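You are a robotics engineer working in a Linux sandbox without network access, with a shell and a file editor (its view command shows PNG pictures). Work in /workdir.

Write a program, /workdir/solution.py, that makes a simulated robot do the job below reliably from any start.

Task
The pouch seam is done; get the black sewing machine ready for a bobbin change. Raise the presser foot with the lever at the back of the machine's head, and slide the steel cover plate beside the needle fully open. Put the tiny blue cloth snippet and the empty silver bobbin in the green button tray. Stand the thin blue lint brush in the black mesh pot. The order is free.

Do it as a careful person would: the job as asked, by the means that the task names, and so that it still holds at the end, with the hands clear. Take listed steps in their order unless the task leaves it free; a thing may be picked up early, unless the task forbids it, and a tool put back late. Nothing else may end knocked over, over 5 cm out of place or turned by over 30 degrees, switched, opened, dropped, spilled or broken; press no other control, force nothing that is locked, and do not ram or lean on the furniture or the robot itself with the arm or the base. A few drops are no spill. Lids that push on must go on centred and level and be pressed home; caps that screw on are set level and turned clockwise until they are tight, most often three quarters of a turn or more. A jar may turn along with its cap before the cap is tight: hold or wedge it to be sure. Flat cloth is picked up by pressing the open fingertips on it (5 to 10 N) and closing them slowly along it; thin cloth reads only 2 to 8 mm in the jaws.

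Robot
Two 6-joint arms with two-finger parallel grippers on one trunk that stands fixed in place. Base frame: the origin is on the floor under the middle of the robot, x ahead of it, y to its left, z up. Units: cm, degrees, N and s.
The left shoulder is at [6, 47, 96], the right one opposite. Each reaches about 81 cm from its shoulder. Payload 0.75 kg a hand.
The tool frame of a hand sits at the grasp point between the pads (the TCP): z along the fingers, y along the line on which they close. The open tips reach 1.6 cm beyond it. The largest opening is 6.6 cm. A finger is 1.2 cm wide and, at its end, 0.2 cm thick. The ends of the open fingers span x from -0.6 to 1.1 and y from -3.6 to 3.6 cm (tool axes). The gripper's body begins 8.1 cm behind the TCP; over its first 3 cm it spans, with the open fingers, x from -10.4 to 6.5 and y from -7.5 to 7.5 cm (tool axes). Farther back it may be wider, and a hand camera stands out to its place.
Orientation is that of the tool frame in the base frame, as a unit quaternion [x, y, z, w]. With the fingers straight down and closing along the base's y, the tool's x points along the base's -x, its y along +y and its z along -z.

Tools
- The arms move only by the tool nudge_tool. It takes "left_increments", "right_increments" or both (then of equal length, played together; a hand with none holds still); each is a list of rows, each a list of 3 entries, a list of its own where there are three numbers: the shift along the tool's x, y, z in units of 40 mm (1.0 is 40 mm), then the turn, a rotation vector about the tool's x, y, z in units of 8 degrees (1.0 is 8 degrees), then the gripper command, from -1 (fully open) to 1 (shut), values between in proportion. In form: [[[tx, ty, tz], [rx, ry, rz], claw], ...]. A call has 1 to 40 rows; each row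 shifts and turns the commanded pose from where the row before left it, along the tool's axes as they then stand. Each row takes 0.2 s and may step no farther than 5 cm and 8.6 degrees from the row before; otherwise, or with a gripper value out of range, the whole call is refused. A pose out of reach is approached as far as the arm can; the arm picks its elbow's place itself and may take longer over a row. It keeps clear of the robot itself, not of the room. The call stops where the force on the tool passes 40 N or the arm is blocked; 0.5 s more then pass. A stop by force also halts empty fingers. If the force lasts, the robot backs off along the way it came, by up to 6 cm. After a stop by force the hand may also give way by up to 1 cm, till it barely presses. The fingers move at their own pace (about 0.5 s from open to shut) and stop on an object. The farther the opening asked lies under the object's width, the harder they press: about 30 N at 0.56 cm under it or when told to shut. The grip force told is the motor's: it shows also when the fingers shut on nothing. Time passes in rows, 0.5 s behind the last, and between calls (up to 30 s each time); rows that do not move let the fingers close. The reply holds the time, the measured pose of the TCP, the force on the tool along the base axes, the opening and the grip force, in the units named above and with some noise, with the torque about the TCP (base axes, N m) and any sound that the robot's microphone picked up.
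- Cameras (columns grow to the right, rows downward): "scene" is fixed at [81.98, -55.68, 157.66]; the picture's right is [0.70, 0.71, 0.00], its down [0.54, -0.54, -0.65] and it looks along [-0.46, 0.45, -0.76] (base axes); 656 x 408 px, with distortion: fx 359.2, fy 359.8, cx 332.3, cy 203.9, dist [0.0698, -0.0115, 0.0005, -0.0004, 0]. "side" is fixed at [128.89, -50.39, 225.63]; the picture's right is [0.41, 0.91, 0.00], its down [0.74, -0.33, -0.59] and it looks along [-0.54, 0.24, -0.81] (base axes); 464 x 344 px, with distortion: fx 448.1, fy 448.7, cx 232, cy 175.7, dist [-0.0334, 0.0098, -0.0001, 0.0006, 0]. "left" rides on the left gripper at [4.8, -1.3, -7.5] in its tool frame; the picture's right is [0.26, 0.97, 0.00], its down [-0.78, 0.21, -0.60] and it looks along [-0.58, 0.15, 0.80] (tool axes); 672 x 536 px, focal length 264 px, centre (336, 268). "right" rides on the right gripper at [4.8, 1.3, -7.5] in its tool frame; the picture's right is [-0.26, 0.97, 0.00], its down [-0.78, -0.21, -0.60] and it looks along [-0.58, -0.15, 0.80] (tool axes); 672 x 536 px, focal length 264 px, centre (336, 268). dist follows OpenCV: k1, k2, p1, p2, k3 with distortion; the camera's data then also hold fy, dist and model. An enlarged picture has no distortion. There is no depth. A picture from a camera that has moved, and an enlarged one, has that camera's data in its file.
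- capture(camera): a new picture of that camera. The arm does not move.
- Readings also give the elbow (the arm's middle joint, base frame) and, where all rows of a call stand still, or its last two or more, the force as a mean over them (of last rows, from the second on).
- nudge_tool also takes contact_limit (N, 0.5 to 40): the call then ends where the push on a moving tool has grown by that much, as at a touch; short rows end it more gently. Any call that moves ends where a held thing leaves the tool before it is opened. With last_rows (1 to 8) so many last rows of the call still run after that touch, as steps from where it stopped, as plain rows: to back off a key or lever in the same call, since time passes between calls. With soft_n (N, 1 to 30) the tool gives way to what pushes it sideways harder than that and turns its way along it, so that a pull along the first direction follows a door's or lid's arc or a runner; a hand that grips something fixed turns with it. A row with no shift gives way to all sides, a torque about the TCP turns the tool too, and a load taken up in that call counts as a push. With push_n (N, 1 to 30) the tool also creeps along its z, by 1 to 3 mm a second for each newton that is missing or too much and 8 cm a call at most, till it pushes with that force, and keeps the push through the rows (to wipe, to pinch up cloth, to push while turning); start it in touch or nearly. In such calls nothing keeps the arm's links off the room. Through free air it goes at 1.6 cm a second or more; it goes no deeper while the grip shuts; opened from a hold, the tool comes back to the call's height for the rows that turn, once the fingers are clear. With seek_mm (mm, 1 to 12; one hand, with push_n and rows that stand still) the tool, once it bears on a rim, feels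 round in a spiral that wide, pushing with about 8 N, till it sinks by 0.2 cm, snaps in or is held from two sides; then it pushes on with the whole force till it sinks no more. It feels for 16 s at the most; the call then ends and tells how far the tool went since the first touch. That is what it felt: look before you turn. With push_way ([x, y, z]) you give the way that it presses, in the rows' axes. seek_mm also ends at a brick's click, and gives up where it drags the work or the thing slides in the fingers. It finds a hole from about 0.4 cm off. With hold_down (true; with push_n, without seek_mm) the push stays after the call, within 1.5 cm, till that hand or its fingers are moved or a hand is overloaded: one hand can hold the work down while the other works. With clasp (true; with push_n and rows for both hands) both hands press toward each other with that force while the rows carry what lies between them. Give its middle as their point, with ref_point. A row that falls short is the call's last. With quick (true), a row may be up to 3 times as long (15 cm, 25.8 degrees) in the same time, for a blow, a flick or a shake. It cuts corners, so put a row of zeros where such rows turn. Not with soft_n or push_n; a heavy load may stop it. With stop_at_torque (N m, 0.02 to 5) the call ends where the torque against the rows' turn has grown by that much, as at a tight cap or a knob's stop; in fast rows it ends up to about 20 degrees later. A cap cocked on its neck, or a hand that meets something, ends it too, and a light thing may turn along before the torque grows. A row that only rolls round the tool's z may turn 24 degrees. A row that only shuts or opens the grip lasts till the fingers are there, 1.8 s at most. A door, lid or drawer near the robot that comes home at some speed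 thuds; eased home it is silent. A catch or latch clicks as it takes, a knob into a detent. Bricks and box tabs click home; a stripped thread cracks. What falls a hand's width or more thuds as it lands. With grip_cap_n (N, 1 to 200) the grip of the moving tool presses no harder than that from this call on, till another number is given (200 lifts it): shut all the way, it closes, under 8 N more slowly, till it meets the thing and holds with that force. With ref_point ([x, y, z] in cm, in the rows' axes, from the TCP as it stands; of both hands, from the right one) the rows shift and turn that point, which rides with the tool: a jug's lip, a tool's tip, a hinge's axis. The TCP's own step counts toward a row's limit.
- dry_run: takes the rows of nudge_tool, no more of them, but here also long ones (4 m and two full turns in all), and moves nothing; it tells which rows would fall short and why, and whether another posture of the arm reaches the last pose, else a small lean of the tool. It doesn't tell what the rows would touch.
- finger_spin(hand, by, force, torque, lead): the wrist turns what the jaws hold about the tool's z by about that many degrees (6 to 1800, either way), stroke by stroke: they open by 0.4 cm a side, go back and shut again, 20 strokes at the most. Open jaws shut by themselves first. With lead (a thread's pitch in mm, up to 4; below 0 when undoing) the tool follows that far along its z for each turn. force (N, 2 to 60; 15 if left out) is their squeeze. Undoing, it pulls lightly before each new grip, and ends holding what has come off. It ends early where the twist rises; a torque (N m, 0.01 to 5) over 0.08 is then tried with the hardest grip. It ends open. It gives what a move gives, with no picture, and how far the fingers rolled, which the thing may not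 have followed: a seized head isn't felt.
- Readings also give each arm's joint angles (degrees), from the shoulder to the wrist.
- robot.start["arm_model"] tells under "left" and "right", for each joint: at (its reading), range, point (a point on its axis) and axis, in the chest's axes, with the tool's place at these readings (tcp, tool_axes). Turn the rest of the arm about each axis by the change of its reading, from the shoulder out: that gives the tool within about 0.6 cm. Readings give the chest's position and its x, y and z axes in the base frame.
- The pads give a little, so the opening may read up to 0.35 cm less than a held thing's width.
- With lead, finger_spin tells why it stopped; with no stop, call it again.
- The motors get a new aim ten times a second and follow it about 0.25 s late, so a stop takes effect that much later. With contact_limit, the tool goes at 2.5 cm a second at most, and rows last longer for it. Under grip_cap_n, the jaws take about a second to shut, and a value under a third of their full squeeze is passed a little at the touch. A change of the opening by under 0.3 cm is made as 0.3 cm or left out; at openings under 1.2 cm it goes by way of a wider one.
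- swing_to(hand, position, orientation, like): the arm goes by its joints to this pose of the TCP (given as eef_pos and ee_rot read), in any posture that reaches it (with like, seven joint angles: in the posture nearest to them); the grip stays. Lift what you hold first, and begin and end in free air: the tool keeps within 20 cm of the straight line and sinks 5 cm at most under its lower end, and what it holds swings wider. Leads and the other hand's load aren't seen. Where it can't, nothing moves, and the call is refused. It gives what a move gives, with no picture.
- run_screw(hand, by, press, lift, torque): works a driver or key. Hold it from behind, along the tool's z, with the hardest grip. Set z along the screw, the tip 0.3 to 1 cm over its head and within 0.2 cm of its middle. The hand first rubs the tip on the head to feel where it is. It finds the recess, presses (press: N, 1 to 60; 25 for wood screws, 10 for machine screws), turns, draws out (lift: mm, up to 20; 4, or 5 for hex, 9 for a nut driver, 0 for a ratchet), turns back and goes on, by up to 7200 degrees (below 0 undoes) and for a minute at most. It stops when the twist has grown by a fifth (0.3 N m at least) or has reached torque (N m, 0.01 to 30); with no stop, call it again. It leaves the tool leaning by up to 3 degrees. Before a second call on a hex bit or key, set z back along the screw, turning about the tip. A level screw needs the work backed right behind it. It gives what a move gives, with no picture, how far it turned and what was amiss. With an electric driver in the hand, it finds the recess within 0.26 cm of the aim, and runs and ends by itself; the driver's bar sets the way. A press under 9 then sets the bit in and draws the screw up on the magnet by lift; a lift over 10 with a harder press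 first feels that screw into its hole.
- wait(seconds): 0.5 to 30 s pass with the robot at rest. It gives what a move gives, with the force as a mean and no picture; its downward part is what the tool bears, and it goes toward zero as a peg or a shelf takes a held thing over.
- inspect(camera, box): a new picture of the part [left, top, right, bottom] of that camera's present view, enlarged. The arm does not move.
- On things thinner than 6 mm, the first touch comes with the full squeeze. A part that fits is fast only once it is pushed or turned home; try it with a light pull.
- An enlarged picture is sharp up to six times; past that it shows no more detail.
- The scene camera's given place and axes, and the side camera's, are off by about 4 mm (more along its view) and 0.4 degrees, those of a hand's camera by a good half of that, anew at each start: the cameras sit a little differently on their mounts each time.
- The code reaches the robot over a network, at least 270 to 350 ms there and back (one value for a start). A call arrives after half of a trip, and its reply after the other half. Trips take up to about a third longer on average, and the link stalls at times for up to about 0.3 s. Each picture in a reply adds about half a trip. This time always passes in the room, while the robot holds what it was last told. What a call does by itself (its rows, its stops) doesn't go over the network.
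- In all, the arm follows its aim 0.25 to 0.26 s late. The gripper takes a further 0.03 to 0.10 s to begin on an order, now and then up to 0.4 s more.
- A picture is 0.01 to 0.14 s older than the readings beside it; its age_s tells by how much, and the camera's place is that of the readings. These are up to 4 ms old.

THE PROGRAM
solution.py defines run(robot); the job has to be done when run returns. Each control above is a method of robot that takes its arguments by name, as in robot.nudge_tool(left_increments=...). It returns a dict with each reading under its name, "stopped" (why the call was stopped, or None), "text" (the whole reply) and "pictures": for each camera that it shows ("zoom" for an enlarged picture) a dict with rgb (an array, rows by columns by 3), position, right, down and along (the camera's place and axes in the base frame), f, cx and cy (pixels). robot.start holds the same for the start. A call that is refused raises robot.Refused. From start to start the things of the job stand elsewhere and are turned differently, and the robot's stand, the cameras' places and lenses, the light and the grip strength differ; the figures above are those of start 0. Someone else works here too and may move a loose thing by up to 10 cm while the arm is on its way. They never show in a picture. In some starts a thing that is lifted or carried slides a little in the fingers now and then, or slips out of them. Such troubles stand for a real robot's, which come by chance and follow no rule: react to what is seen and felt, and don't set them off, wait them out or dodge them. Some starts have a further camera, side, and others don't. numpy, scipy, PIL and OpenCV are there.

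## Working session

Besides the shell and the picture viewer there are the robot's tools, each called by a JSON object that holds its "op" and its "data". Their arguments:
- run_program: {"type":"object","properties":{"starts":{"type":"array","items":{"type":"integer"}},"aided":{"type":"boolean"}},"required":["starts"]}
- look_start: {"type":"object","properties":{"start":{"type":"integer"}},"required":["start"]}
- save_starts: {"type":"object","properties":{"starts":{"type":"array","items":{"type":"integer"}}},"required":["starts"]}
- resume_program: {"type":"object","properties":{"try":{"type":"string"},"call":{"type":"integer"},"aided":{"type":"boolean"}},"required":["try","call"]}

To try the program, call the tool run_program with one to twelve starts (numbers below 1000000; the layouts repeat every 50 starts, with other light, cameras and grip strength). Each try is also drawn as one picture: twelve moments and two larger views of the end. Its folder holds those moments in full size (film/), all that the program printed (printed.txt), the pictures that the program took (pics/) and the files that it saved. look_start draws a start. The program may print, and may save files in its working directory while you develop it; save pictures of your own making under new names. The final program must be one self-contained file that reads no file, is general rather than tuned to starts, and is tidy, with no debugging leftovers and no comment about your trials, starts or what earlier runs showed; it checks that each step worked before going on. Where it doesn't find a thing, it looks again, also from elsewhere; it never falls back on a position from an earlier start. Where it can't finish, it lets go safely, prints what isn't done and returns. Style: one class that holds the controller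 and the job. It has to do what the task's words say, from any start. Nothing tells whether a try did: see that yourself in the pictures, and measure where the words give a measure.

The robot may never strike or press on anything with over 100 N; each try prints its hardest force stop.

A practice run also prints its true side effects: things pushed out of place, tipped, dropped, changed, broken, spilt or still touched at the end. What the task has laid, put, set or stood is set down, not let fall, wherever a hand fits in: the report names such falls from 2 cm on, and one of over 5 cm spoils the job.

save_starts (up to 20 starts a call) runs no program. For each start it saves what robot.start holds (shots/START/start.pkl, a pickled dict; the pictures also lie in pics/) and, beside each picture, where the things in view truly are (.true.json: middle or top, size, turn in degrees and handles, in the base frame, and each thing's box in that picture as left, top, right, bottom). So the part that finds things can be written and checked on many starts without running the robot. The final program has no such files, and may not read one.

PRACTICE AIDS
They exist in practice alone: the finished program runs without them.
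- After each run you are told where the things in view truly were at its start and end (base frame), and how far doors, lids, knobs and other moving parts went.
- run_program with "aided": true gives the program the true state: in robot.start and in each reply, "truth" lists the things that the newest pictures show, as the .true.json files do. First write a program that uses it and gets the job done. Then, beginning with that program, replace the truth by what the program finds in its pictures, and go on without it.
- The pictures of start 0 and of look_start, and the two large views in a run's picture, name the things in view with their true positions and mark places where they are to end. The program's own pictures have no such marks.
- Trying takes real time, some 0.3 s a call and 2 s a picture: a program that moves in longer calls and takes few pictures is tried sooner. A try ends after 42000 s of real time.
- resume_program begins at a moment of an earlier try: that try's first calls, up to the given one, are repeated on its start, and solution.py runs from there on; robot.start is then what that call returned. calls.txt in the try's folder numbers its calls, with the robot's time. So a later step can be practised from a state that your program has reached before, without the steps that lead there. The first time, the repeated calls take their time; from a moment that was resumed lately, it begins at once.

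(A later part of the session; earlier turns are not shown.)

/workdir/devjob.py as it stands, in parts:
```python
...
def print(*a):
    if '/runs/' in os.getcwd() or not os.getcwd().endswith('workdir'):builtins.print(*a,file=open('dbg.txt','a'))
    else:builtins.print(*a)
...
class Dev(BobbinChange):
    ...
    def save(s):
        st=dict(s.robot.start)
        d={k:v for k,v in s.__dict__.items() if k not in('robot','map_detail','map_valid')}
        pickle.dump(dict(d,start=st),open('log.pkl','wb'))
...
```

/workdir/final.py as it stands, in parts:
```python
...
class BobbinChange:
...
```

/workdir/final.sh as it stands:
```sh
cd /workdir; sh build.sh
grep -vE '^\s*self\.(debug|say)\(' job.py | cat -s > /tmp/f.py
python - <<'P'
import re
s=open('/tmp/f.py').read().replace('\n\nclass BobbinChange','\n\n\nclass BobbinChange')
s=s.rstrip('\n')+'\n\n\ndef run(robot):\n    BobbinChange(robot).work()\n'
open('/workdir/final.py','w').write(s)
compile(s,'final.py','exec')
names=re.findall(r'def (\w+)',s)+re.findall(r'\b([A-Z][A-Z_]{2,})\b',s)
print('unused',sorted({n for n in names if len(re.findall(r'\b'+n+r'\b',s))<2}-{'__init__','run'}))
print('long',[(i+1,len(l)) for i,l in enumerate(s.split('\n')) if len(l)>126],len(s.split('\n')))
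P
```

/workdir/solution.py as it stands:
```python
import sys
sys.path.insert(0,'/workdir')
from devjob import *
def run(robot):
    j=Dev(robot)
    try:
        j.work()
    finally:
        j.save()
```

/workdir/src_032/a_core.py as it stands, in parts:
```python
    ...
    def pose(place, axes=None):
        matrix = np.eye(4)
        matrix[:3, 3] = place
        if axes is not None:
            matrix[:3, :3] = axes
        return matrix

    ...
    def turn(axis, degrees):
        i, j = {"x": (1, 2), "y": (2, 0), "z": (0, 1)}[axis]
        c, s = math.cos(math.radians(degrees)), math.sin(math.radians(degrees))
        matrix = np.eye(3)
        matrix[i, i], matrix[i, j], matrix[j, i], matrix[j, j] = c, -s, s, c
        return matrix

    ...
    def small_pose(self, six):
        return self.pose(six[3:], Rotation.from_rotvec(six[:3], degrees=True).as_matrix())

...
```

```bash
cd /workdir; printf '\n' >> src/a_core.py; sh final.sh; cp final.py solution.py; grep -n -B2 '# -----' solution.py | head -50; python - <<'P'
import numpy as np, solution as s
b=s.BobbinChange.__new__(s.BobbinChange)
c=np.array([1,2,3.])
print(np.allclose(b.pose(c)@b.small_pose(np.array([0,0,6,0,0,0.])), b.pose(c,b.turn('z',6))))
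P
python -m pyflakes solution.py 2>&1 | head
```

```text
unused ['CHAIN_APPROX_NONE', 'INTER_NEAREST', 'MORPH_CLOSE', 'MORPH_ELLIPSE', 'MORPH_OPEN', 'RETR_EXTERNAL', 'TM_CCORR_NORMED', 'WARP_INVERSE_MAP']
long [] 1565
103-        self.longest_span = EASY_SPAN
104-
105:    # ------------------------------------------------------------ geometry
--
147-        return self.turn("z", heading) @ self.turn("y", 180 - lean) @ self.turn("z", roll)
148-
149:    # ---------------------------------------------------------- kinematics
--
226-        return self.reading[arm.name + "_gripper_width"]
227-
228:    # -------------------------------------------------------------- motion
--
314-        return self.width(arm)
315-
316:    # ------------------------------------------------------------ pictures
--
409-        return SimpleNamespace(camera=camera, rgb=canvas, lens=lens, pose=plain.pose, read=None)
410-
411:    # ------------------------------------------------- locating the hands
--
554-                                   ftol=1e-4, max_nfev=25).x
555-
556:    # ------------------------------------------------------ finding things
--
844-        return seen
845-
846:    # ------------------------------------------------------------ planning
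--
980-        return self.heading(np.subtract(place[:2], arm.shoulder[:2]))
981-
982:    # ------------------------------------------------------ looking around
--
1088-        return False if name in seen else None
1089-
1090:    # --------------------------------------------------------- the machine
--
1216-        return False
1217-
1218:    # ------------------------------------------------- taking and carrying
--
1345-        return None
1346-
1347:    # ------------------------------------------------------------ the tray
--
1412-        return False
1413-
1414:    # ------------------------------------------------------------ the brush
--
1524-        return False
1525-
True
python3.13: No module named pyflakes
```

{"op": "run_program", "data": {"starts": [20,21,22,23,24,25]}}

```text
start 20: the program ran to its end; ended at 471 s after 230 calls; force stops 0; side effects: none; picture: runs/033_start20/film.png
truly, at the start (base frame, cm): presser foot lever middle [39.9, 15.3, 83.9], turned to -0.0 degrees (shut 0.0, open 80.0); slide plate middle [45.0, 10.6, 75.9], slid to 0.0 (shut 0.0, open 5.2); cloth snippet middle [42.2, -7.9, 76.0], its own corners [[42.8, -8.7, 75.8], [42.5, -6.6, 75.8], [41.7, -6.5, 76.0], [41.8, -9.0, 76.2]], 100% lying open; button tray middle [50.1, -3.8, 77.1], turned -172.0 degrees; empty bobbin middle [57.3, -17.2, 76.4], turned 174.0 degrees; lint brush middle [52.4, -23.9, 76.2], turned 155.0 degrees; pen pot middle [47.2, -34.8, 80.7], turned 94.0 degrees; foot pressure screw middle [43.2, 15.4, 95.6], turned to 0.0 degrees (shut -180.0, open 180.0); thread take-up lever middle [45.0, 13.7, 92.0], slid to -0.0 (shut -3.5, open 1.2); thread tension dial middle [43.1, 12.8, 86.1], turned to 0.0 degrees (shut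 -120.0, open 120.0); needle bar middle [44.6, 15.1, 86.5], slid to 0.77 (shut -0.3, open 2.9); presser foot middle [43.4, 15.0, 81.6], slid to -0.0 (shut 0.0, open 1.0); navy thread spool middle [45.0, 36.8, 96.8], turned 90.0 degrees; bobbin winder lever middle [41.9, 41.2, 95.4], turned to 0.0 degrees (shut 0.0, open 50.0); button middle [47.5, -1.2, 76.4], turned -103.0 degrees; button middle [48.5, -3.6, 76.4], turned 8.0 degrees
truly, at the end (base frame, cm): presser foot lever middle [38.0, 15.3, 88.2], turned to 80.0 degrees (shut 0.0, open 80.0); slide plate middle [45.0, 5.5, 75.9], slid to 5.08 (shut 0.0, open 5.2); cloth snippet middle [50.0, -3.8, 76.9], its own corners [[50.5, -4.0, 77.1], [50.3, -3.0, 76.9], [49.5, -2.9, 76.6], [49.9, -4.6, 76.4]], 81% lying open; button tray middle [50.1, -3.8, 77.1], turned -172.0 degrees; empty bobbin middle [52.2, -3.5, 77.1], turned 136.0 degrees; lint brush middle [47.2, -34.5, 83.7], turned -163.0 degrees; pen pot middle [47.2, -34.8, 80.7], turned 94.0 degrees; pink bobbin middle [39.0, -36.1, 76.4], turned 90.0 degrees; hand crank middle [45.0, 54.8, 95.6], turned to -0.0 degrees (shut 0.0, open 360.0)
truly, parts that move: presser foot lever turns from 0 (shut) to 80 (open) degrees: -0 at the start, -0 to 80 on the way, 80 at the end; slide plate slides from 0 (shut) to 52 (open) mm: 0 at the start, 0 to 52 on the way, 50.8 at the end; foot pressure screw turns from -180 (shut) to 180 (open) degrees: 0 at the start, 0 to 0 on the way, 0 at the end; thread take-up lever slides from -35 (shut) to 12 (open) mm: -0 at the start, -0 to -0 on the way, -0 at the end; thread tension dial turns from -120 (shut) to 120 (open) degrees: 0 at the start, 0 to 0 on the way, 0 at the end; needle bar slides from -3 (shut)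 to 29 (open) mm: 7.7 at the start, 7.7 to 7.7 on the way, 7.7 at the end; presser foot slides from 0 (shut) to 10 (open) mm: -0 at the start, -0 to 8.3 on the way, 8.3 at the end; bobbin winder lever turns from 0 (shut) to 50 (open) degrees: 0 at the start, 0 to 0 on the way, 0 at the end
All done.

start 21: the program ran to its end; ended at 611 s after 283 calls; force stops 1, the hardest at 40 N; side effects: none; picture: runs/033_start21/film.png
truly, at the start (base frame, cm): presser foot lever middle [39.9, 15.3, 83.9], turned to -0.0 degrees (shut 0.0, open 80.0); slide plate middle [45.0, 10.6, 75.9], slid to 0.0 (shut 0.0, open 5.2); cloth snippet middle [42.2, -7.9, 76.0], its own corners [[42.8, -8.7, 75.8], [42.5, -6.6, 75.8], [41.7, -6.5, 76.0], [41.8, -9.0, 76.2]], 100% lying open; button tray middle [59.2, -7.7, 77.1], turned -20.0 degrees; empty bobbin middle [54.1, -17.5, 76.4], turned -24.0 degrees; lint brush middle [40.6, -26.5, 76.2], turned 104.0 degrees; pen pot middle [51.3, -34.6, 80.7], turned 155.0 degrees; foot pressure screw middle [43.2, 15.4, 95.6], turned to 0.0 degrees (shut -180.0, open 180.0); thread take-up lever middle [45.0, 13.7, 92.0], slid to -0.0 (shut -3.5, open 1.2); thread tension dial middle [43.1, 12.8, 86.1], turned to 0.0 degrees (shut -120.0, open 120.0); needle bar middle [44.6, 15.1, 86.5], slid to 0.77 (shut -0.3, open 2.9); presser foot middle [43.4, 15.0, 81.6], slid to -0.0 (shut 0.0, open 1.0); navy thread spool middle [45.0, 36.8, 96.8], turned 90.0 degrees; pink bobbin middle [30.7, -30.0, 76.4], turned 90.0 degrees; table leaf middle [47.9, -20.1, 74.9], turned to -0.0 degrees (shut 0.0, open 119.0); bobbin winder lever middle [41.9, 41.2, 95.4], turned to 0.0 degrees (shut 0.0, open 50.0)
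truly, at the end (base frame, cm): presser foot lever middle [38.0, 15.3, 88.2], turned to 80.0 degrees (shut 0.0, open 80.0); slide plate middle [45.0, 5.4, 75.9], slid to 5.19 (shut 0.0, open 5.2); cloth snippet middle [59.8, -7.0, 76.8], its own corners [[60.1, -7.4, 76.4], [59.3, -7.0, 76.4], [58.8, -6.4, 76.8], [60.0, -7.5, 77.5]], 68% lying open; button tray middle [59.2, -7.7, 77.1], turned -20.0 degrees; empty bobbin middle [61.2, -5.9, 77.1], turned -55.0 degrees; lint brush middle [51.1, -33.4, 82.9], turned 121.0 degrees; pen pot middle [51.3, -34.6, 80.7], turned 155.0 degrees; pink bobbin middle [30.7, -30.0, 76.4], turned 90.0 degrees; hand crank middle [45.0, 54.8, 95.6], turned to -0.0 degrees (shut 0.0, open 360.0); black thread spool middle [32.9, 87.4, 77.9], turned 90.0 degrees
truly, parts that move: presser foot lever turns from 0 (shut) to 80 (open) degrees: -0 at the start, -0 to 80 on the way, 80 at the end; slide plate slides from 0 (shut) to 52 (open) mm: 0 at the start, 0 to 52 on the way, 51.9 at the end; foot pressure screw turns from -180 (shut) to 180 (open) degrees: 0 at the start, 0 to 0 on the way, 0 at the end; thread take-up lever slides from -35 (shut) to 12 (open) mm: -0 at the start, -0 to -0 on the way, -0 at the end; thread tension dial turns from -120 (shut) to 120 (open) degrees: 0 at the start, 0 to 0 on the way, 0 at the end; needle bar slides from -3 (shut) to 29 (open) mm: 7.7 at the start, 7.7 to 7.7 on the way, 7.7 at the end; presser foot slides from 0 (shut) to 10 (open) mm: -0 at the start, -0 to 8.3 on the way, 8.3 at the end; table leaf turns from 0 (shut) to 119 (open) degrees: -0 at the start, -0 to -0 on the way, -0 at the end
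All done.

start 22: the program ran to its end; ended at 438 s after 206 calls; force stops 0; side effects: none; picture: runs/033_start22/film.png
truly, at the start (base frame, cm): presser foot lever middle [34.9, 25.3, 83.9], turned to -0.0 degrees (shut 0.0, open 80.0); slide plate middle [40.0, 20.6, 75.9], slid to 0.0 (shut 0.0, open 5.2); cloth snippet middle [37.2, 2.1, 76.0], its own corners [[37.8, 1.3, 75.8], [37.5, 3.4, 75.8], [36.7, 3.5, 76.0], [36.8, 1.0, 76.2]], 100% lying open; button tray middle [53.7, 7.6, 77.2], turned -168.0 degrees; empty bobbin middle [47.8, -5.7, 76.4], turned 78.0 degrees; lint brush middle [35.6, -12.7, 76.2], turned 11.0 degrees; pen pot middle [55.1, -26.3, 80.7], turned 71.0 degrees; foot pressure screw middle [38.2, 25.4, 95.6], turned to 0.0 degrees (shut -180.0, open 180.0); thread take-up lever middle [40.0, 23.7, 92.0], slid to -0.0 (shut -3.5, open 1.2); thread tension dial middle [38.1, 22.8, 86.1], turned to 0.0 degrees (shut -120.0, open 120.0); needle bar middle [39.6, 25.1, 86.5], slid to 0.77 (shut -0.3, open 2.9); presser foot middle [38.4, 25.0, 81.6], slid to -0.0 (shut 0.0, open 1.0); navy thread spool middle [40.0, 46.8, 96.8], turned 90.0 degrees; bobbin winder lever middle [36.9, 51.2, 95.4], turned to 0.0 degrees (shut 0.0, open 50.0); winder spindle middle [41.2, 50.8, 95.0], turned to 0.0 degrees (shut 0.0, open 360.0); table leaf middle [42.9, -10.1, 74.9], turned to -0.0 degrees (shut 0.0, open 119.0)
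truly, at the end (base frame, cm): presser foot lever middle [33.0, 25.3, 88.2], turned to 80.0 degrees (shut 0.0, open 80.0); slide plate middle [40.0, 15.4, 75.9], slid to 5.2 (shut 0.0, open 5.2); cloth snippet middle [52.9, 6.1, 76.7], its own corners [[53.7, 6.0, 76.8], [52.9, 6.8, 76.7], [52.4, 6.3, 76.3], [52.9, 5.2, 76.6]], 79% lying open; button tray middle [53.7, 7.6, 77.2], turned -168.0 degrees; empty bobbin middle [53.7, 8.8, 77.3], turned 128.0 degrees; lint brush middle [55.9, -26.9, 82.6], turned -45.0 degrees; pen pot middle [55.1, -26.2, 80.7], turned 71.0 degrees; hand crank middle [40.0, 64.8, 95.6], turned to -0.0 degrees (shut 0.0, open 360.0); bobbin winder lever middle [36.9, 51.2, 95.4], turned to 0.0 degrees (shut 0.0, open 50.0); hand wheel middle [40.0, 56.9, 90.3], turned to -0.0 degrees (shut 0.0, open 360.0); winder spindle middle [41.2, 50.8, 95.0], turned to 0.0 degrees (shut 0.0, open 360.0); navy thread spool middle [40.0, 46.8, 96.8], turned 90.0 degrees; pink thread spool middle [29.5, 88.0, 77.9], turned 90.0 degrees; pink bobbin middle [34.0, -24.1, 76.4], turned 90.0 degrees
truly, parts that move: presser foot lever turns from 0 (shut) to 80 (open) degrees: -0 at the start, -0 to 80 on the way, 80 at the end; slide plate slides from 0 (shut) to 52 (open) mm: 0 at the start, 0 to 52 on the way, 52 at the end; foot pressure screw turns from -180 (shut) to 180 (open) degrees: 0 at the start, 0 to 0 on the way, 0 at the end; thread take-up lever slides from -35 (shut) to 12 (open) mm: -0 at the start, -0 to -0 on the way, -0 at the end; thread tension dial turns from -120 (shut) to 120 (open) degrees: 0 at the start, 0 to 0 on the way, 0 at the end; needle bar slides from -3 (shut) to 29 (open) mm: 7.7 at the start, 7.7 to 7.7 on the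 way, 7.7 at the end; presser foot slides from 0 (shut) to 10 (open) mm: -0 at the start, -0 to 8.3 on the way, 8.3 at the end; bobbin winder lever turns from 0 (shut) to 50 (open) degrees: 0 at the start, 0 to 0 on the way, 0 at the end
All done.

start 23: the program ran to its end; ended at 601 s after 319 calls; force stops 1, the hardest at 40 N; side effects: none; picture: runs/033_start23/film.png
truly, at the start (base frame, cm): presser foot lever middle [34.9, 20.3, 83.9], turned to -0.0 degrees (shut 0.0, open 80.0); slide plate middle [40.0, 15.6, 75.9], slid to 0.0 (shut 0.0, open 5.2); cloth snippet middle [37.2, -2.9, 76.0], its own corners [[37.8, -3.7, 75.8], [37.5, -1.6, 75.8], [36.7, -1.5, 76.0], [36.8, -4.0, 76.2]], 100% lying open; button tray middle [42.8, -4.2, 77.1], turned 90.0 degrees; empty bobbin middle [53.2, -22.0, 76.4], turned 89.0 degrees; lint brush middle [34.9, -14.7, 76.2], turned -75.0 degrees; pen pot middle [56.3, -33.5, 80.7], turned -18.0 degrees; foot pressure screw middle [38.2, 20.4, 95.6], turned to 0.0 degrees (shut -180.0, open 180.0); thread take-up lever middle [40.0, 18.7, 92.0], slid to -0.0 (shut -3.5, open 1.2); thread tension dial middle [38.1, 17.8, 86.1], turned to 0.0 degrees (shut -120.0, open 120.0); needle bar middle [39.6, 20.1, 86.5], slid to 0.77 (shut -0.3, open 2.9); presser foot middle [38.4, 20.0, 81.6], slid to -0.0 (shut 0.0, open 1.0); navy thread spool middle [40.0, 41.8, 96.8], turned 90.0 degrees; button middle [40.1, -7.1, 76.4], turned -53.0 degrees; button middle [40.8, -4.6, 76.4], turned -16.0 degrees; button middle [43.3, -7.4, 76.4], turned -164.0 degrees
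truly, at the end (base frame, cm): presser foot lever middle [33.0, 20.3, 88.2], turned to 80.0 degrees (shut 0.0, open 80.0); slide plate middle [40.0, 10.4, 75.9], slid to 5.2 (shut 0.0, open 5.2); button tray middle [43.8, -3.2, 77.1], turned 89.0 degrees; empty bobbin middle [43.7, -1.6, 77.1], turned 176.0 degrees; lint brush middle [56.9, -34.1, 83.7], turned 34.0 degrees; pen pot middle [56.3, -33.5, 80.7], turned -18.0 degrees; hand crank middle [40.0, 59.8, 95.6], turned to -0.0 degrees (shut 0.0, open 360.0); pink thread spool middle [29.5, 83.0, 77.9], turned 90.0 degrees; bobbin winder lever middle [36.9, 46.2, 95.4], turned to 0.0 degrees (shut 0.0, open 50.0); hand wheel middle [40.0, 51.9, 90.3], turned to -0.0 degrees (shut 0.0, open 360.0); pink bobbin middle [28.3, -25.0, 76.4], turned 90.0 degrees; black thread spool middle [27.9, 92.4, 77.9], turned 90.0 degrees; white thread spool middle [32.2, 89.4, 77.9], turned 90.0 degrees; winder spindle middle [41.2, 45.8, 95.0], turned to 0.0 degrees (shut 0.0, open 360.0); navy thread spool middle [40.0, 41.8, 96.8], turned 90.0 degrees
truly, parts that move: presser foot lever turns from 0 (shut) to 80 (open) degrees: -0 at the start, -0 to 80 on the way, 80 at the end; slide plate slides from 0 (shut) to 52 (open) mm: 0 at the start, 0 to 52 on the way, 52 at the end; foot pressure screw turns from -180 (shut) to 180 (open) degrees: 0 at the start, 0 to 0 on the way, 0 at the end; thread take-up lever slides from -35 (shut) to 12 (open) mm: -0 at the start, -0 to -0 on the way, -0 at the end; thread tension dial turns from -120 (shut) to 120 (open) degrees: 0 at the start, 0 to 0 on the way, 0 at the end; needle bar slides from -3 (shut) to 29 (open) mm: 7.7 at the start, 7.7 to 7.7 on the way, 7.7 at the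 end; presser foot slides from 0 (shut) to 10 (open) mm: -0 at the start, -0 to 8.3 on the way, 8.3 at the end; table leaf turns from 0 (shut) to 119 (open) degrees: -0 at the start, -0 to -0 on the way, -0 at the end
All done.

start 24: the program ran to its end; ended at 409 s after 197 calls; force stops 0; side effects: none; picture: runs/033_start24/film.png
truly, at the start (base frame, cm): presser foot lever middle [34.9, 25.3, 83.9], turned to -0.0 degrees (shut 0.0, open 80.0); slide plate middle [40.0, 20.6, 75.9], slid to 0.0 (shut 0.0, open 5.2); cloth snippet middle [37.2, 2.2, 76.0], its own corners [[37.8, 1.3, 75.8], [37.5, 3.4, 75.8], [36.7, 3.5, 76.0], [36.8, 1.0, 76.2]], 100% lying open; button tray middle [48.8, 7.9, 77.2], turned -13.0 degrees; empty bobbin middle [57.9, -5.7, 76.4], turned 118.0 degrees; lint brush middle [41.0, -10.2, 76.2], turned -150.0 degrees; pen pot middle [56.4, -15.0, 80.7], turned -34.0 degrees; foot pressure screw middle [38.2, 25.4, 95.6], turned to 0.0 degrees (shut -180.0, open 180.0); thread take-up lever middle [40.0, 23.7, 92.0], slid to -0.0 (shut -3.5, open 1.2); needle bar middle [39.6, 25.1, 86.5], slid to 0.77 (shut -0.3, open 2.9); thread tension dial middle [38.1, 22.8, 86.1], turned to 0.0 degrees (shut -120.0, open 120.0); navy thread spool middle [40.0, 46.8, 96.8], turned 90.0 degrees; presser foot middle [38.4, 25.0, 81.6], slid to -0.0 (shut 0.0, open 1.0); bobbin winder lever middle [36.8, 51.2, 95.4], turned to 0.0 degrees (shut 0.0, open 50.0); winder spindle middle [41.2, 50.8, 95.0], turned to 0.0 degrees (shut 0.0, open 360.0); table leaf middle [42.9, -10.1, 74.9], turned to -0.0 degrees (shut 0.0, open 119.0)
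truly, at the end (base frame, cm): presser foot lever middle [33.0, 25.3, 88.2], turned to 80.0 degrees (shut 0.0, open 80.0); slide plate middle [40.0, 15.5, 75.9], slid to 5.11 (shut 0.0, open 5.2); cloth snippet middle [50.5, 9.1, 76.8], its own corners [[50.8, 9.5, 76.9], [50.4, 9.6, 76.5], [49.8, 9.0, 76.3], [50.7, 8.5, 76.5]], 54% lying open; button tray middle [48.8, 7.9, 77.2], turned -13.0 degrees; empty bobbin middle [48.7, 7.4, 77.2], turned -131.0 degrees; lint brush middle [56.5, -13.9, 82.6], turned 102.0 degrees; pen pot middle [56.4, -15.0, 80.7], turned -34.0 degrees; hand crank middle [40.0, 64.8, 95.6], turned to -0.0 degrees (shut 0.0, open 360.0); bobbin winder lever middle [36.8, 51.2, 95.4], turned to 0.0 degrees (shut 0.0, open 50.0); hand wheel middle [40.0, 56.9, 90.3], turned to -0.0 degrees (shut 0.0, open 360.0); winder spindle middle [41.2, 50.8, 95.0], turned to 0.0 degrees (shut 0.0, open 360.0); pink thread spool middle [29.5, 88.0, 77.9], turned 90.0 degrees; navy thread spool middle [40.0, 46.8, 96.8], turned 90.0 degrees; black thread spool middle [27.9, 97.4, 77.9], turned 90.0 degrees; white thread spool middle [32.2, 94.4, 77.9], turned 90.0 degrees
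truly, parts that move: presser foot lever turns from 0 (shut) to 80 (open) degrees: -0 at the start, -0 to 80 on the way, 80 at the end; slide plate slides from 0 (shut) to 52 (open) mm: 0 at the start, 0 to 52 on the way, 51.1 at the end; foot pressure screw turns from -180 (shut) to 180 (open) degrees: 0 at the start, 0 to 0 on the way, 0 at the end; thread take-up lever slides from -35 (shut) to 12 (open) mm: -0 at the start, -0 to -0 on the way, -0 at the end; needle bar slides from -3 (shut) to 29 (open) mm: 7.7 at the start, 7.7 to 7.7 on the way, 7.7 at the end; thread tension dial turns from -120 (shut) to 120 (open) degrees: 0 at the start, 0 to 0 on the way, 0 at the end; presser foot slides from 0 (shut) to 10 (open) mm: -0 at the start, -0 to 8.3 on the way, 8.3 at the end; bobbin winder lever turns from 0 (shut) to 50 (open) degrees: 0 at the start, 0 to 0 on the way, 0 at the end
All done.

start 25: the program ran to its end; ended at 578 s after 287 calls; force stops 0; side effects: none; picture: runs/033_start25/film.png
truly, at the start (base frame, cm): presser foot lever middle [39.9, 25.3, 83.9], turned to -0.0 degrees (shut 0.0, open 80.0); slide plate middle [45.0, 20.6, 75.9], slid to 0.0 (shut 0.0, open 5.2); cloth snippet middle [42.2, 2.1, 76.0], its own corners [[42.8, 1.3, 75.8], [42.5, 3.4, 75.8], [41.7, 3.5, 76.0], [41.8, 1.0, 76.2]], 100% lying open; button tray middle [59.5, 2.9, 77.1], turned 14.0 degrees; empty bobbin middle [59.6, -19.5, 76.4], turned 16.0 degrees; lint brush middle [46.1, -10.1, 76.2], turned -16.0 degrees; pen pot middle [56.5, -28.5, 80.7], turned 42.0 degrees; foot pressure screw middle [43.2, 25.4, 95.6], turned to 0.0 degrees (shut -180.0, open 180.0); thread take-up lever middle [45.0, 23.7, 92.0], slid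 to -0.0 (shut -3.5, open 1.2); pink bobbin middle [33.0, -20.0, 76.4], turned 90.0 degrees; thread tension dial middle [43.1, 22.8, 86.1], turned to 0.0 degrees (shut -120.0, open 120.0); table leaf middle [47.9, -10.1, 74.9], turned to -0.0 degrees (shut 0.0, open 119.0); needle bar middle [44.6, 25.1, 86.5], slid to 0.77 (shut -0.3, open 2.9); navy thread spool middle [45.0, 46.8, 96.8], turned 90.0 degrees; presser foot middle [43.4, 25.0, 81.6], slid to -0.0 (shut 0.0, open 1.0); button middle [57.2, -0.7, 76.4], turned 9.0 degrees
truly, at the end (base frame, cm): presser foot lever middle [38.0, 25.3, 88.2], turned to 80.0 degrees (shut 0.0, open 80.0); slide plate middle [45.0, 15.4, 75.9], slid to 5.2 (shut 0.0, open 5.2); cloth snippet middle [60.1, 1.4, 76.8], its own corners [[60.3, 1.1, 76.2], [59.4, 1.4, 76.6], [59.3, 1.8, 77.4], [60.5, 0.7, 77.3]], 54% lying open; button tray middle [59.5, 2.9, 77.1], turned 14.0 degrees; empty bobbin middle [60.6, 4.5, 77.0], turned 99.0 degrees; lint brush middle [56.6, -27.4, 82.7], turned 77.0 degrees; pen pot middle [56.5, -28.5, 80.7], turned 42.0 degrees; hand crank middle [45.0, 64.8, 95.6], turned to -0.0 degrees (shut 0.0, open 360.0); bobbin winder lever middle [41.9, 51.2, 95.4], turned to 0.0 degrees (shut 0.0, open 50.0); hand wheel middle [45.0, 56.9, 90.3], turned to -0.0 degrees (shut 0.0, open 360.0); winder spindle middle [46.2, 50.8, 95.0], turned to 0.0 degrees (shut 0.0, open 360.0); navy thread spool middle [45.0, 46.8, 96.8], turned 90.0 degrees
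truly, parts that move: presser foot lever turns from 0 (shut) to 80 (open) degrees: -0 at the start, -0 to 80 on the way, 80 at the end; slide plate slides from 0 (shut) to 52 (open) mm: 0 at the start, 0 to 52 on the way, 52 at the end; foot pressure screw turns from -180 (shut) to 180 (open) degrees: 0 at the start, 0 to 0 on the way, 0 at the end; thread take-up lever slides from -35 (shut) to 12 (open) mm: -0 at the start, -0 to -0 on the way, -0 at the end; thread tension dial turns from -120 (shut) to 120 (open) degrees: 0 at the start, 0 to 0 on the way, 0 at the end; table leaf turns from 0 (shut) to 119 (open) degrees: -0 at the start, -0 to -0 on the way, -0 at the end; needle bar slides from -3 (shut) to 29 (open) mm: 7.7 at the start, 7.7 to 7.7 on the way, 7.7 at the end; presser foot slides from 0 (shut) to 10 (open) mm: -0 at the start, -0 to 8.3 on the way, 8.3 at the end
All done.
```

View /workdir/runs/033_start23/film.png

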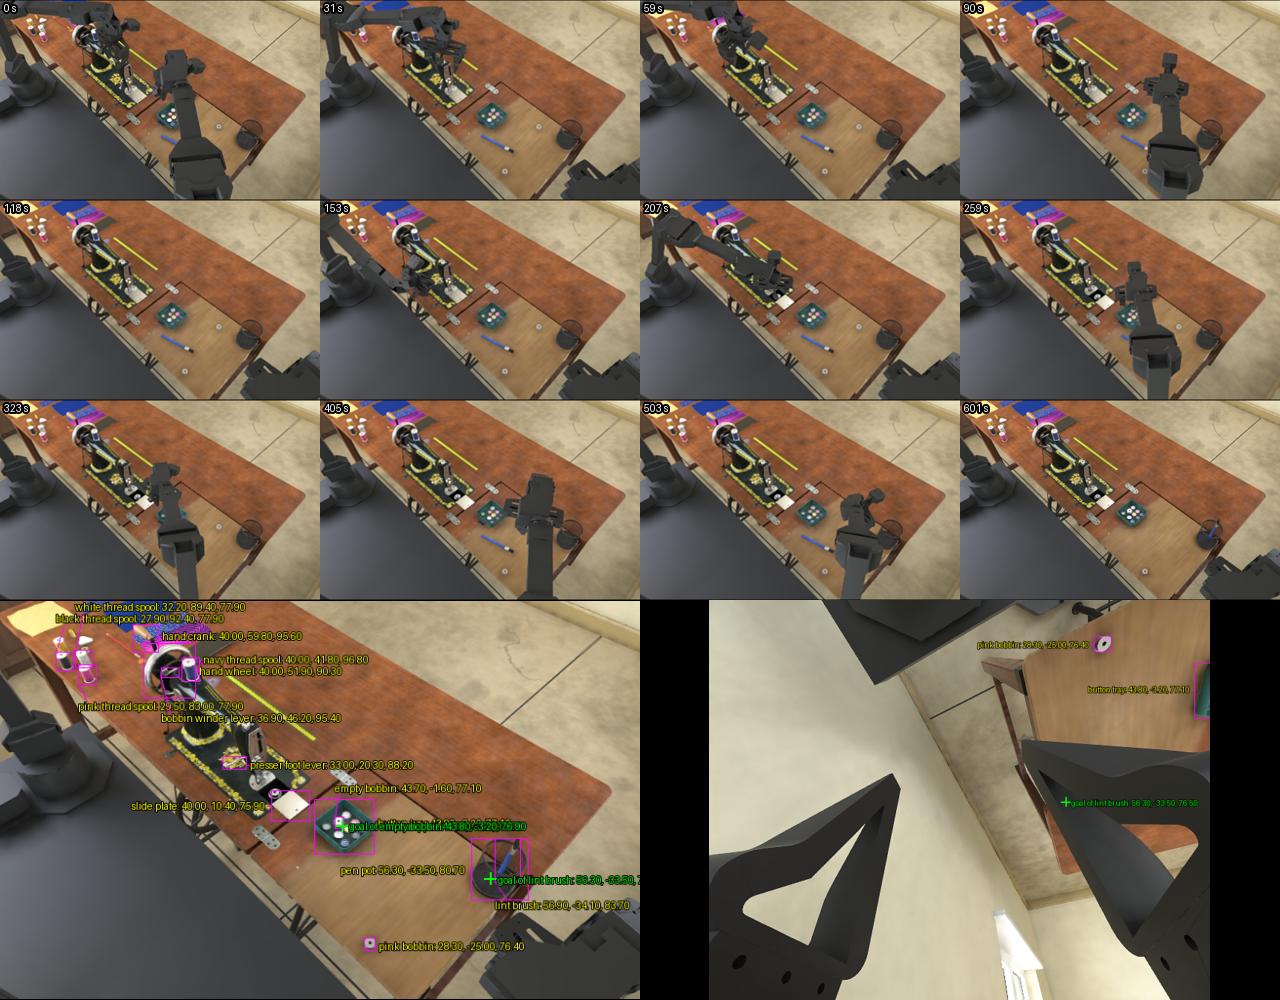

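```bash
cd /workdir/runs/033_start23; ls; ls pics | wc -l; ls pics | tail -30; head -5 calls.txt; grep -n -i 'stop' calls.txt | cut -c1-300; grep -n -i 'stop' ../033_start21/calls.txt | cut -c1-300
```

```text
calls.txt
film
film.png
pics
printed.txt
solution.py
256
341_zoom.json
341_zoom.png
342_right.json
342_right.png
348_right.json
348_right.png
351_zoom.json
351_zoom.png
352_zoom.json
352_zoom.png
353_zoom.json
353_zoom.png
354_zoom.json
354_zoom.png
355_zoom.json
355_zoom.png
356_zoom.json
356_zoom.png
357_zoom.json
357_zoom.png
359_zoom.json
359_zoom.png
360_zoom.json
360_zoom.png
361_zoom.json
361_zoom.png
362_zoom.json
362_zoom.png
363_zoom.json
363_zoom.png
1 6.8 s nudge_tool
2 10.9 s nudge_tool
3 11.2 s inspect
4 11.8 s inspect
5 12.3 s inspect
```

```bash
cd /workdir/runs/033_start23; ls pics | grep png | tr '\n' ' '; echo; sed -n '100,319p' calls.txt | tr '\n' ';' | sed 's/nudge_tool/n/g'; cat pics/342_right.json
```

```text
000_left.png 000_right.png 000_scene.png 000_side.png 004_zoom.png 005_zoom.png 006_zoom.png 008_zoom.png 009_zoom.png 010_zoom.png 011_zoom.png 012_zoom.png 013_zoom.png 014_zoom.png 015_zoom.png 019_left.png 022_left.png 025_left.png 028_left.png 030_left.png 033_left.png 036_left.png 041_right.png 044_right.png 047_right.png 050_right.png 053_right.png 056_right.png 059_right.png 111_left.png 130_left.png 139_right.png 141_right.png 145_zoom.png 146_right.png 149_zoom.png 150_right.png 162_zoom.png 163_zoom.png 164_zoom.png 165_zoom.png 166_zoom.png 167_zoom.png 168_zoom.png 169_zoom.png 171_zoom.png 172_zoom.png 173_zoom.png 177_right.png 179_right.png 182_zoom.png 183_right.png 186_zoom.png 187_right.png 199_zoom.png 200_zoom.png 201_zoom.png 202_zoom.png 203_zoom.png 204_zoom.png 205_zoom.png 206_zoom.png 207_zoom.png 208_zoom.png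 209_zoom.png 215_right.png 217_right.png 220_zoom.png 221_right.png 225_zoom.png 226_right.png 240_zoom.png 241_zoom.png 242_zoom.png 243_zoom.png 244_zoom.png 245_zoom.png 246_zoom.png 247_zoom.png 248_zoom.png 249_zoom.png 250_zoom.png 253_right.png 256_right.png 259_zoom.png 260_right.png 263_zoom.png 264_right.png 274_right.png 280_zoom.png 281_right.png 283_zoom.png 284_right.png 292_right.png 294_right.png 296_right.png 298_zoom.png 299_right.png 301_zoom.png 302_right.png 310_zoom.png 311_right.png 313_zoom.png 314_right.png 319_right.png 322_right.png 324_right.png 326_zoom.png 327_right.png 329_zoom.png 330_right.png 338_zoom.png 339_right.png 341_zoom.png 342_right.png 348_right.png 351_zoom.png 352_zoom.png 353_zoom.png 354_zoom.png 355_zoom.png 356_zoom.png 357_zoom.png 359_zoom.png 360_zoom.png 361_zoom.png 362_zoom.png 363_zoom.png 
100 233.8 s n;101 235.5 s n;102 240.0 s n;103 240.3 s capture;104 246.1 s n;105 247.1 s n;106 252.8 s n;107 259.1 s n;108 260.1 s n;109 261.1 s n;110 261.5 s capture;111 264.9 s n;112 265.2 s capture;113 272.6 s n;114 273.6 s n;115 274.0 s inspect;116 275.1 s capture;117 277.7 s n;118 278.9 s n;119 279.3 s inspect;120 280.4 s capture;121 282.7 s n;122 283.8 s n;123 284.8 s n;124 285.9 s n;125 287.1 s n;126 288.3 s n;127 290.4 s n;128 291.4 s n;129 296.6 s n;130 299.3 s n;131 299.6 s inspect;132 300.2 s inspect;133 300.7 s inspect;134 301.3 s inspect;135 301.9 s inspect;136 302.5 s inspect;137 303.0 s inspect;138 303.6 s inspect;139 304.1 s inspect;140 304.7 s inspect;141 305.3 s inspect;142 312.5 s n;143 313.5 s n;144 314.5 s n;145 314.9 s capture;146 318.2 s n;147 318.5 s capture;148 323.3 s n;149 323.6 s inspect;150 324.7 s capture;151 327.2 s n;152 328.4 s n;153 328.7 s inspect;154 329.6 s capture;155 331.7 s n;156 332.7 s n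;157 333.7 s n;158 334.8 s n;159 335.8 s n;160 337.3 s n;161 339.3 s n;162 343.7 s n;163 344.7 s n;164 347.4 s n;165 347.7 s inspect;166 348.2 s inspect;167 348.8 s inspect;168 349.3 s inspect;169 349.8 s inspect;170 350.4 s inspect;171 350.9 s inspect;172 351.5 s inspect;173 352.1 s inspect;174 352.6 s inspect;175 353.1 s inspect;176 360.7 s n;177 361.8 s n;178 362.8 s n;179 363.8 s n;180 364.2 s capture;181 367.7 s n;182 368.0 s capture;183 375.3 s n;184 376.4 s n;185 376.7 s inspect;186 377.9 s capture;187 380.5 s n;188 381.7 s n;189 382.1 s inspect;190 383.2 s capture;191 385.6 s n;192 386.7 s n;193 387.7 s n;194 388.8 s n;195 389.8 s n;196 391.5 s n;197 392.8 s n;198 394.9 s n;199 395.9 s n;200 405.1 s n;201 406.2 s n;202 408.9 s n;203 409.2 s inspect;204 409.8 s inspect;205 410.3 s inspect;206 410.9 s inspect;207 411.4 s inspect;208 412.0 s inspect;209 412.6 s inspect;210 413.2 s inspect;211 413.7 s inspect;212 414.3 s inspect;213 414.9 s inspect;214 422.4 s n;215 423.5 s n;216 423.8 s capture;217 427.5 s n;218 427.9 s capture;219 433.7 s n;220 434.8 s n;221 435.1 s inspect;222 436.3 s capture;223 438.9 s n;224 440.1 s n;225 440.5 s inspect;226 441.7 s capture;227 444.1 s n;228 445.1 s n;229 446.2 s n;230 447.3 s n;231 448.3 s n;232 449.7 s n;233 450.7 s n;234 452.5 s n;235 452.9 s capture;236 457.3 s n;237 459.3 s n;238 460.7 s n;239 462.6 s n;240 465.5 s n;241 465.8 s inspect;242 467.0 s capture;243 469.6 s n;244 469.9 s inspect;245 471.0 s capture;246 473.0 s n;247 474.4 s n;248 477.3 s n;249 478.3 s n;250 479.9 s n;251 481.9 s n;252 482.3 s capture;253 485.4 s n;254 485.7 s capture;255 490.6 s n;256 491.0 s capture;257 497.1 s n;258 497.4 s inspect;259 498.7 s capture;260 501.0 s n;261 501.4 s inspect;262 502.6 s capture;263 504.6 s n;264 506.1 s n;265 507.4 s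 n;266 509.2 s n;267 510.9 s n;268 514.8 s n;269 515.2 s inspect;270 516.2 s capture;271 518.5 s n;272 518.9 s inspect;273 519.9 s capture;274 521.9 s n;275 523.0 s n;276 524.6 s n;277 527.0 s n;278 527.3 s capture;279 533.6 s n;280 534.0 s capture;281 539.8 s n;282 540.1 s capture;283 548.8 s n;284 549.1 s inspect;285 550.4 s capture;286 553.0 s n;287 553.3 s inspect;288 554.5 s capture;289 556.6 s n;290 557.9 s n;291 559.1 s n;292 560.9 s n;293 567.5 s n;294 568.7 s n;295 569.0 s inspect;296 569.8 s capture;297 573.4 s n;298 573.8 s inspect;299 574.4 s capture;300 576.0 s n;301 577.3 s n;302 579.5 s n;303 580.8 s n;304 586.1 s n;305 586.5 s capture;306 591.2 s n;307 593.9 s n;308 594.2 s inspect;309 594.9 s inspect;310 595.6 s inspect;311 596.1 s inspect;312 596.6 s inspect;313 597.2 s inspect;314 597.8 s inspect;315 598.3 s inspect;316 598.8 s inspect;317 599.5 s inspect;318 600.0 s inspect;319 600.6 s inspect;{"position": [52.94, -27.73, 96.03], "right": [-0.8855, -0.4336, -0.167], "down": [-0.2738, 0.7772, -0.5665], "along": [0.3754, -0.4559, -0.807], "f": 263.6, "cx": 336.0, "cy": 268.0, "age_s": 0.107}
```

```bash
cd /workdir/runs/033_start23; python - <<'P'
from PIL import Image, ImageDraw
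names=['141_right','150_right','179_right','187_right','217_right','226_right','256_right','264_right','274_right','284_right','292_right','319_right']
W=448;H=357
im=Image.new('RGB',(W*4,H*3))
for i,n in enumerate(names):
    p=Image.open(f'pics/{n}.png').convert('RGB').resize((W,H));ImageDraw.Draw(p).text((4,4),n,fill='yellow');im.paste(p,(i%4*W,i//4*H))
im.save('/workdir/v/a.png')
a=Image.open('pics/319_right.png').convert('RGB');b=Image.open('pics/292_right.png').convert('RGB')
im=Image.new('RGB',(1344,536));im.paste(b,(0,0));im.paste(a,(672,0));im.save('/workdir/v/b.png')
P
```

```text
(no output)
```

View /workdir/v/a.png

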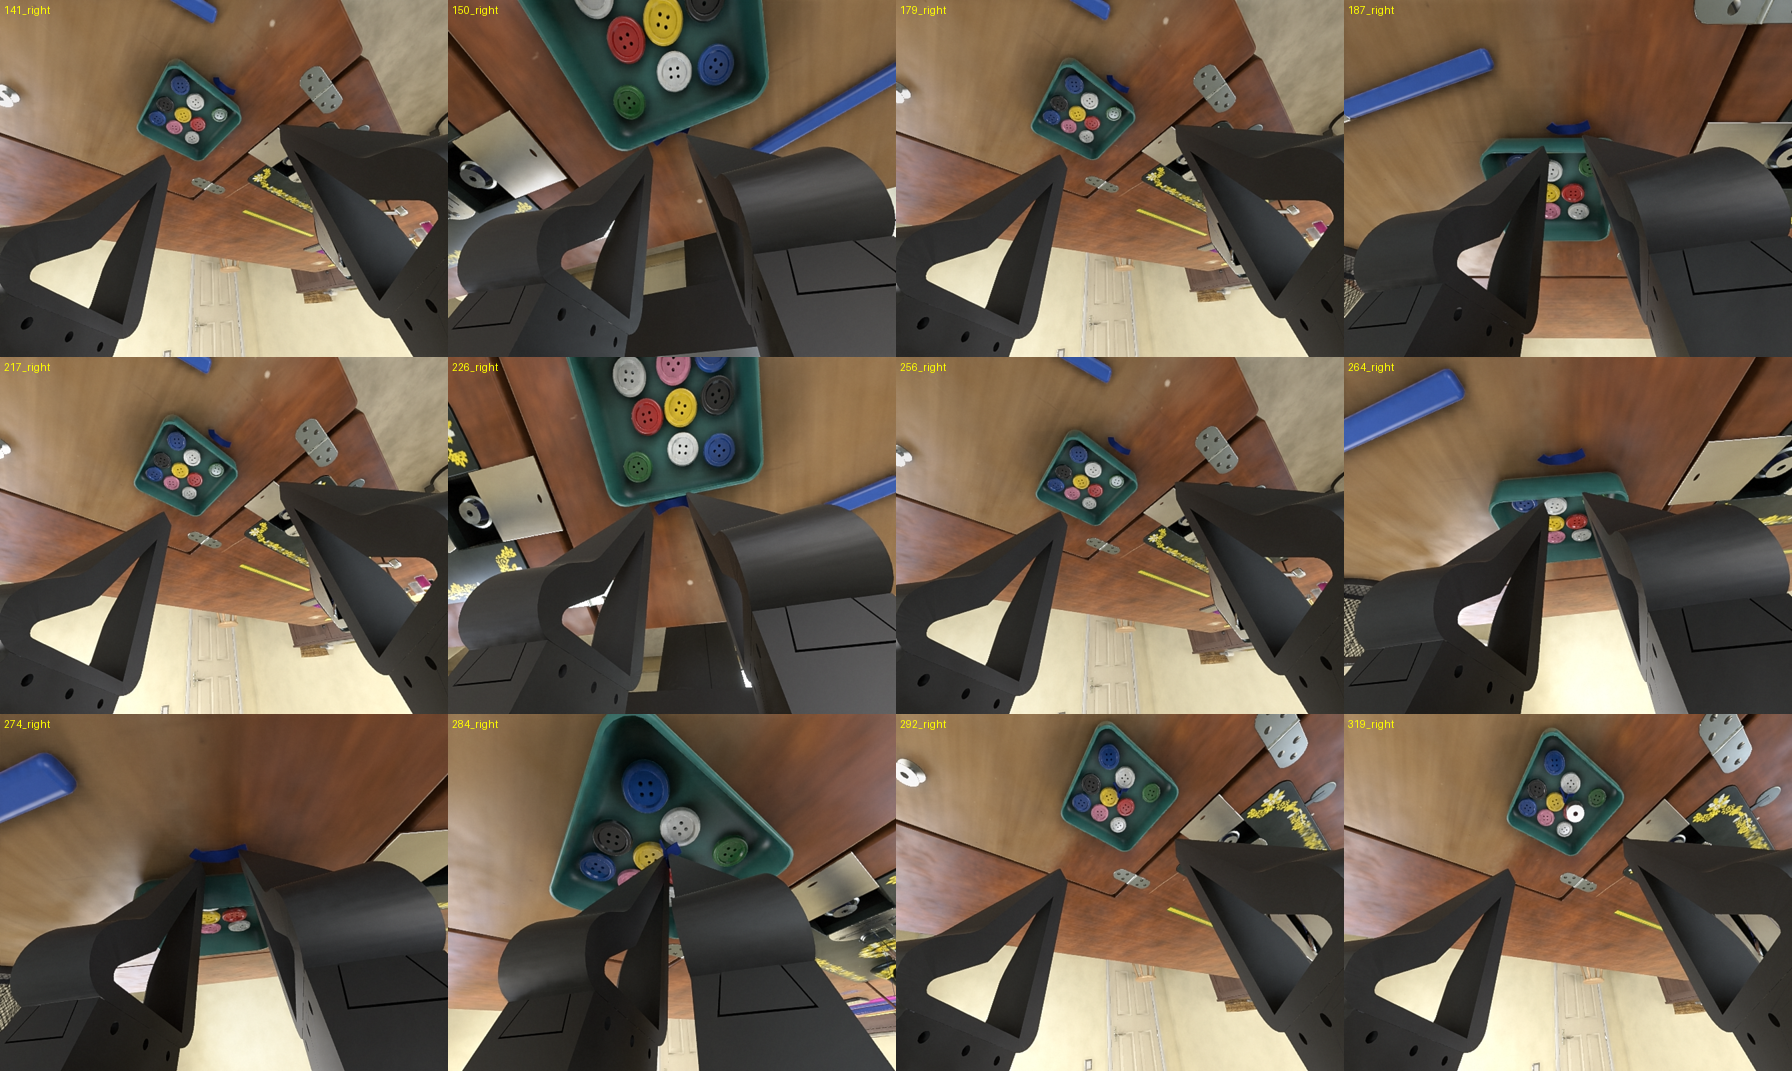

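```bash
cd /workdir/runs/033_start23; python - <<'P'
from PIL import Image
a=Image.open('pics/256_right.png').convert('RGB').crop((190,90,390,270)).resize((600,540),Image.LANCZOS)
b=Image.open('pics/292_right.png').convert('RGB').crop((235,20,435,200)).resize((600,540),Image.LANCZOS)
c=Image.open('pics/319_right.png').convert('RGB').crop((235,25,435,205)).resize((600,540),Image.LANCZOS)
im=Image.new('RGB',(1800,540));im.paste(a,(0,0));im.paste(b,(600,0));im.paste(c,(1200,0));im.save('/workdir/v/b.png')
P
cd ../033_start21; ls pics | grep png | grep -v zoom | tr '\n' ' '; echo; sed -n '40,283p' calls.txt | tr '\n' ';' | sed 's/nudge_tool/n/g; s/ s / /g; s/inspect/i/g; s/capture/c/g'
```

```text
000_left.png 000_right.png 000_scene.png 000_side.png 017_left.png 020_left.png 023_left.png 026_left.png 028_left.png 031_left.png 034_left.png 039_right.png 042_right.png 045_right.png 048_right.png 051_right.png 054_right.png 057_right.png 125_left.png 147_left.png 171_left.png 193_left.png 200_right.png 202_right.png 206_right.png 209_right.png 214_right.png 221_right.png 224_right.png 232_right.png 234_right.png 236_right.png 240_right.png 244_right.png 252_right.png 255_right.png 261_right.png 263_right.png 265_right.png 269_right.png 272_right.png 285_right.png 288_right.png 290_right.png 293_right.png 296_right.png 305_right.png 308_right.png 314_right.png 
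40 108.3 c;41 114.4 n;42 114.9 c;43 120.5 n;44 133.6 n;45 136.7 n;46 139.0 n;47 141.0 n;48 142.1 n;49 143.4 n;50 145.2 n;51 146.8 n;52 148.6 n;53 150.3 n;54 152.0 n;55 153.7 n;56 155.0 n;57 156.3 n;58 157.6 n;59 158.9 n;60 160.3 n;61 161.6 n;62 162.9 n;63 164.2 n;64 165.7 n;65 167.0 n;66 168.9 n;67 170.1 n;68 171.2 n;69 172.5 n;70 173.8 n;71 175.1 n;72 176.6 n;73 185.9 n;74 191.7 n;75 199.6 n;76 200.8 n;77 202.5 n;78 203.9 n;79 204.9 n;80 206.0 n;81 207.1 n;82 208.3 n;83 210.5 n;84 212.8 n;85 216.0 n;86 218.3 n;87 219.8 n;88 221.3 n;89 222.8 n;90 224.3 n;91 225.4 n;92 230.6 n;93 231.7 n;94 234.6 n;95 244.3 n;96 247.4 n;97 247.8 c;98 253.5 n;99 254.6 n;100 258.8 n;101 261.5 n;102 263.1 n;103 264.3 n;104 265.5 n;105 266.6 n;106 268.7 n;107 270.1 n;108 271.4 n;109 273.0 n;110 274.5 n;111 276.0 n;112 277.5 n;113 279.0 n;114 280.8 n;115 284.7 n;116 286.8 n;117 287.2 c;118 293.3 n;119 297.1 n;120 298.6 n;121 300.3 n;122 301.4 n;123 302.4 n;124 303.5 n;125 305.7 n;126 307.1 n;127 308.9 n;128 310.5 n;129 311.8 n;130 313.3 n;131 314.8 n;132 316.3 n;133 317.9 n;134 321.1 n;135 322.4 n;136 326.5 n;137 328.2 n;138 328.6 c;139 333.8 n;140 338.0 n;141 340.7 n;142 342.8 n;143 343.9 n;144 345.0 n;145 347.1 n;146 348.6 n;147 350.4 n;148 352.3 n;149 353.8 n;150 355.1 n;151 356.4 n;152 357.9 n;153 359.4 n;154 361.7 n;155 363.2 n;156 367.0 n;157 369.2 n;158 369.6 c;159 374.8 n;160 380.6 n;161 387.0 n;162 388.2 n;163 389.4 n;164 389.8 c;165 394.2 n;166 394.6 c;167 399.4 n;168 400.6 n;169 400.9 i;170 402.2 c;171 404.9 n;172 405.2 i;173 406.5 c;174 408.9 n;175 410.2 n;176 412.1 n;177 412.5 c;178 416.5 n;179 418.6 n;180 420.1 n;181 424.1 n;182 425.6 n;183 425.9 i;184 427.2 c;185 429.8 n;186 430.2 i;187 431.4 c;188 433.6 n;189 435.0 n;190 437.7 n;191 439.0 n;192 440.7 n;193 443.0 n;194 443.4 c;195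 446.4 n;196 446.8 c;197 450.3 n;198 450.7 c;199 457.4 n;200 457.8 i;201 459.2 c;202 461.8 n;203 463.1 n;204 463.5 i;205 464.8 c;206 467.3 n;207 468.6 n;208 469.9 n;209 471.8 n;210 473.6 n;211 476.5 n;212 476.9 i;213 478.1 c;214 480.9 n;215 481.4 i;216 482.6 c;217 484.6 n;218 485.7 n;219 487.4 n;220 489.8 n;221 490.2 c;222 495.8 n;223 496.2 c;224 500.5 n;225 500.9 c;226 510.6 n;227 511.0 i;228 512.2 c;229 514.5 n;230 514.9 i;231 516.2 c;232 518.5 n;233 519.6 n;234 520.8 n;235 521.9 n;236 523.0 n;237 524.3 n;238 525.5 n;239 526.8 n;240 528.0 n;241 529.3 n;242 531.0 n;243 537.0 n;244 537.3 c;245 541.6 n;246 542.0 c;247 547.1 n;248 547.5 c;249 556.3 n;250 556.7 i;251 558.0 c;252 560.4 n;253 560.8 i;254 562.0 c;255 564.0 n;256 565.4 n;257 567.0 n;258 569.2 n;259 575.9 n;260 576.9 n;261 577.3 i;262 578.4 c;263 582.4 n;264 582.8 i;265 583.8 c;266 585.5 n;267 586.8 n;268 589.3 n;269 591.0 n;270 596.1 n;271 596.6 c;272 601.0 n;273 603.9 n;274 604.3 i;275 604.9 i;276 605.6 i;277 606.4 i;278 607.0 i;279 607.6 i;280 608.3 i;281 609.0 i;282 609.7 i;283 610.3 i;
```

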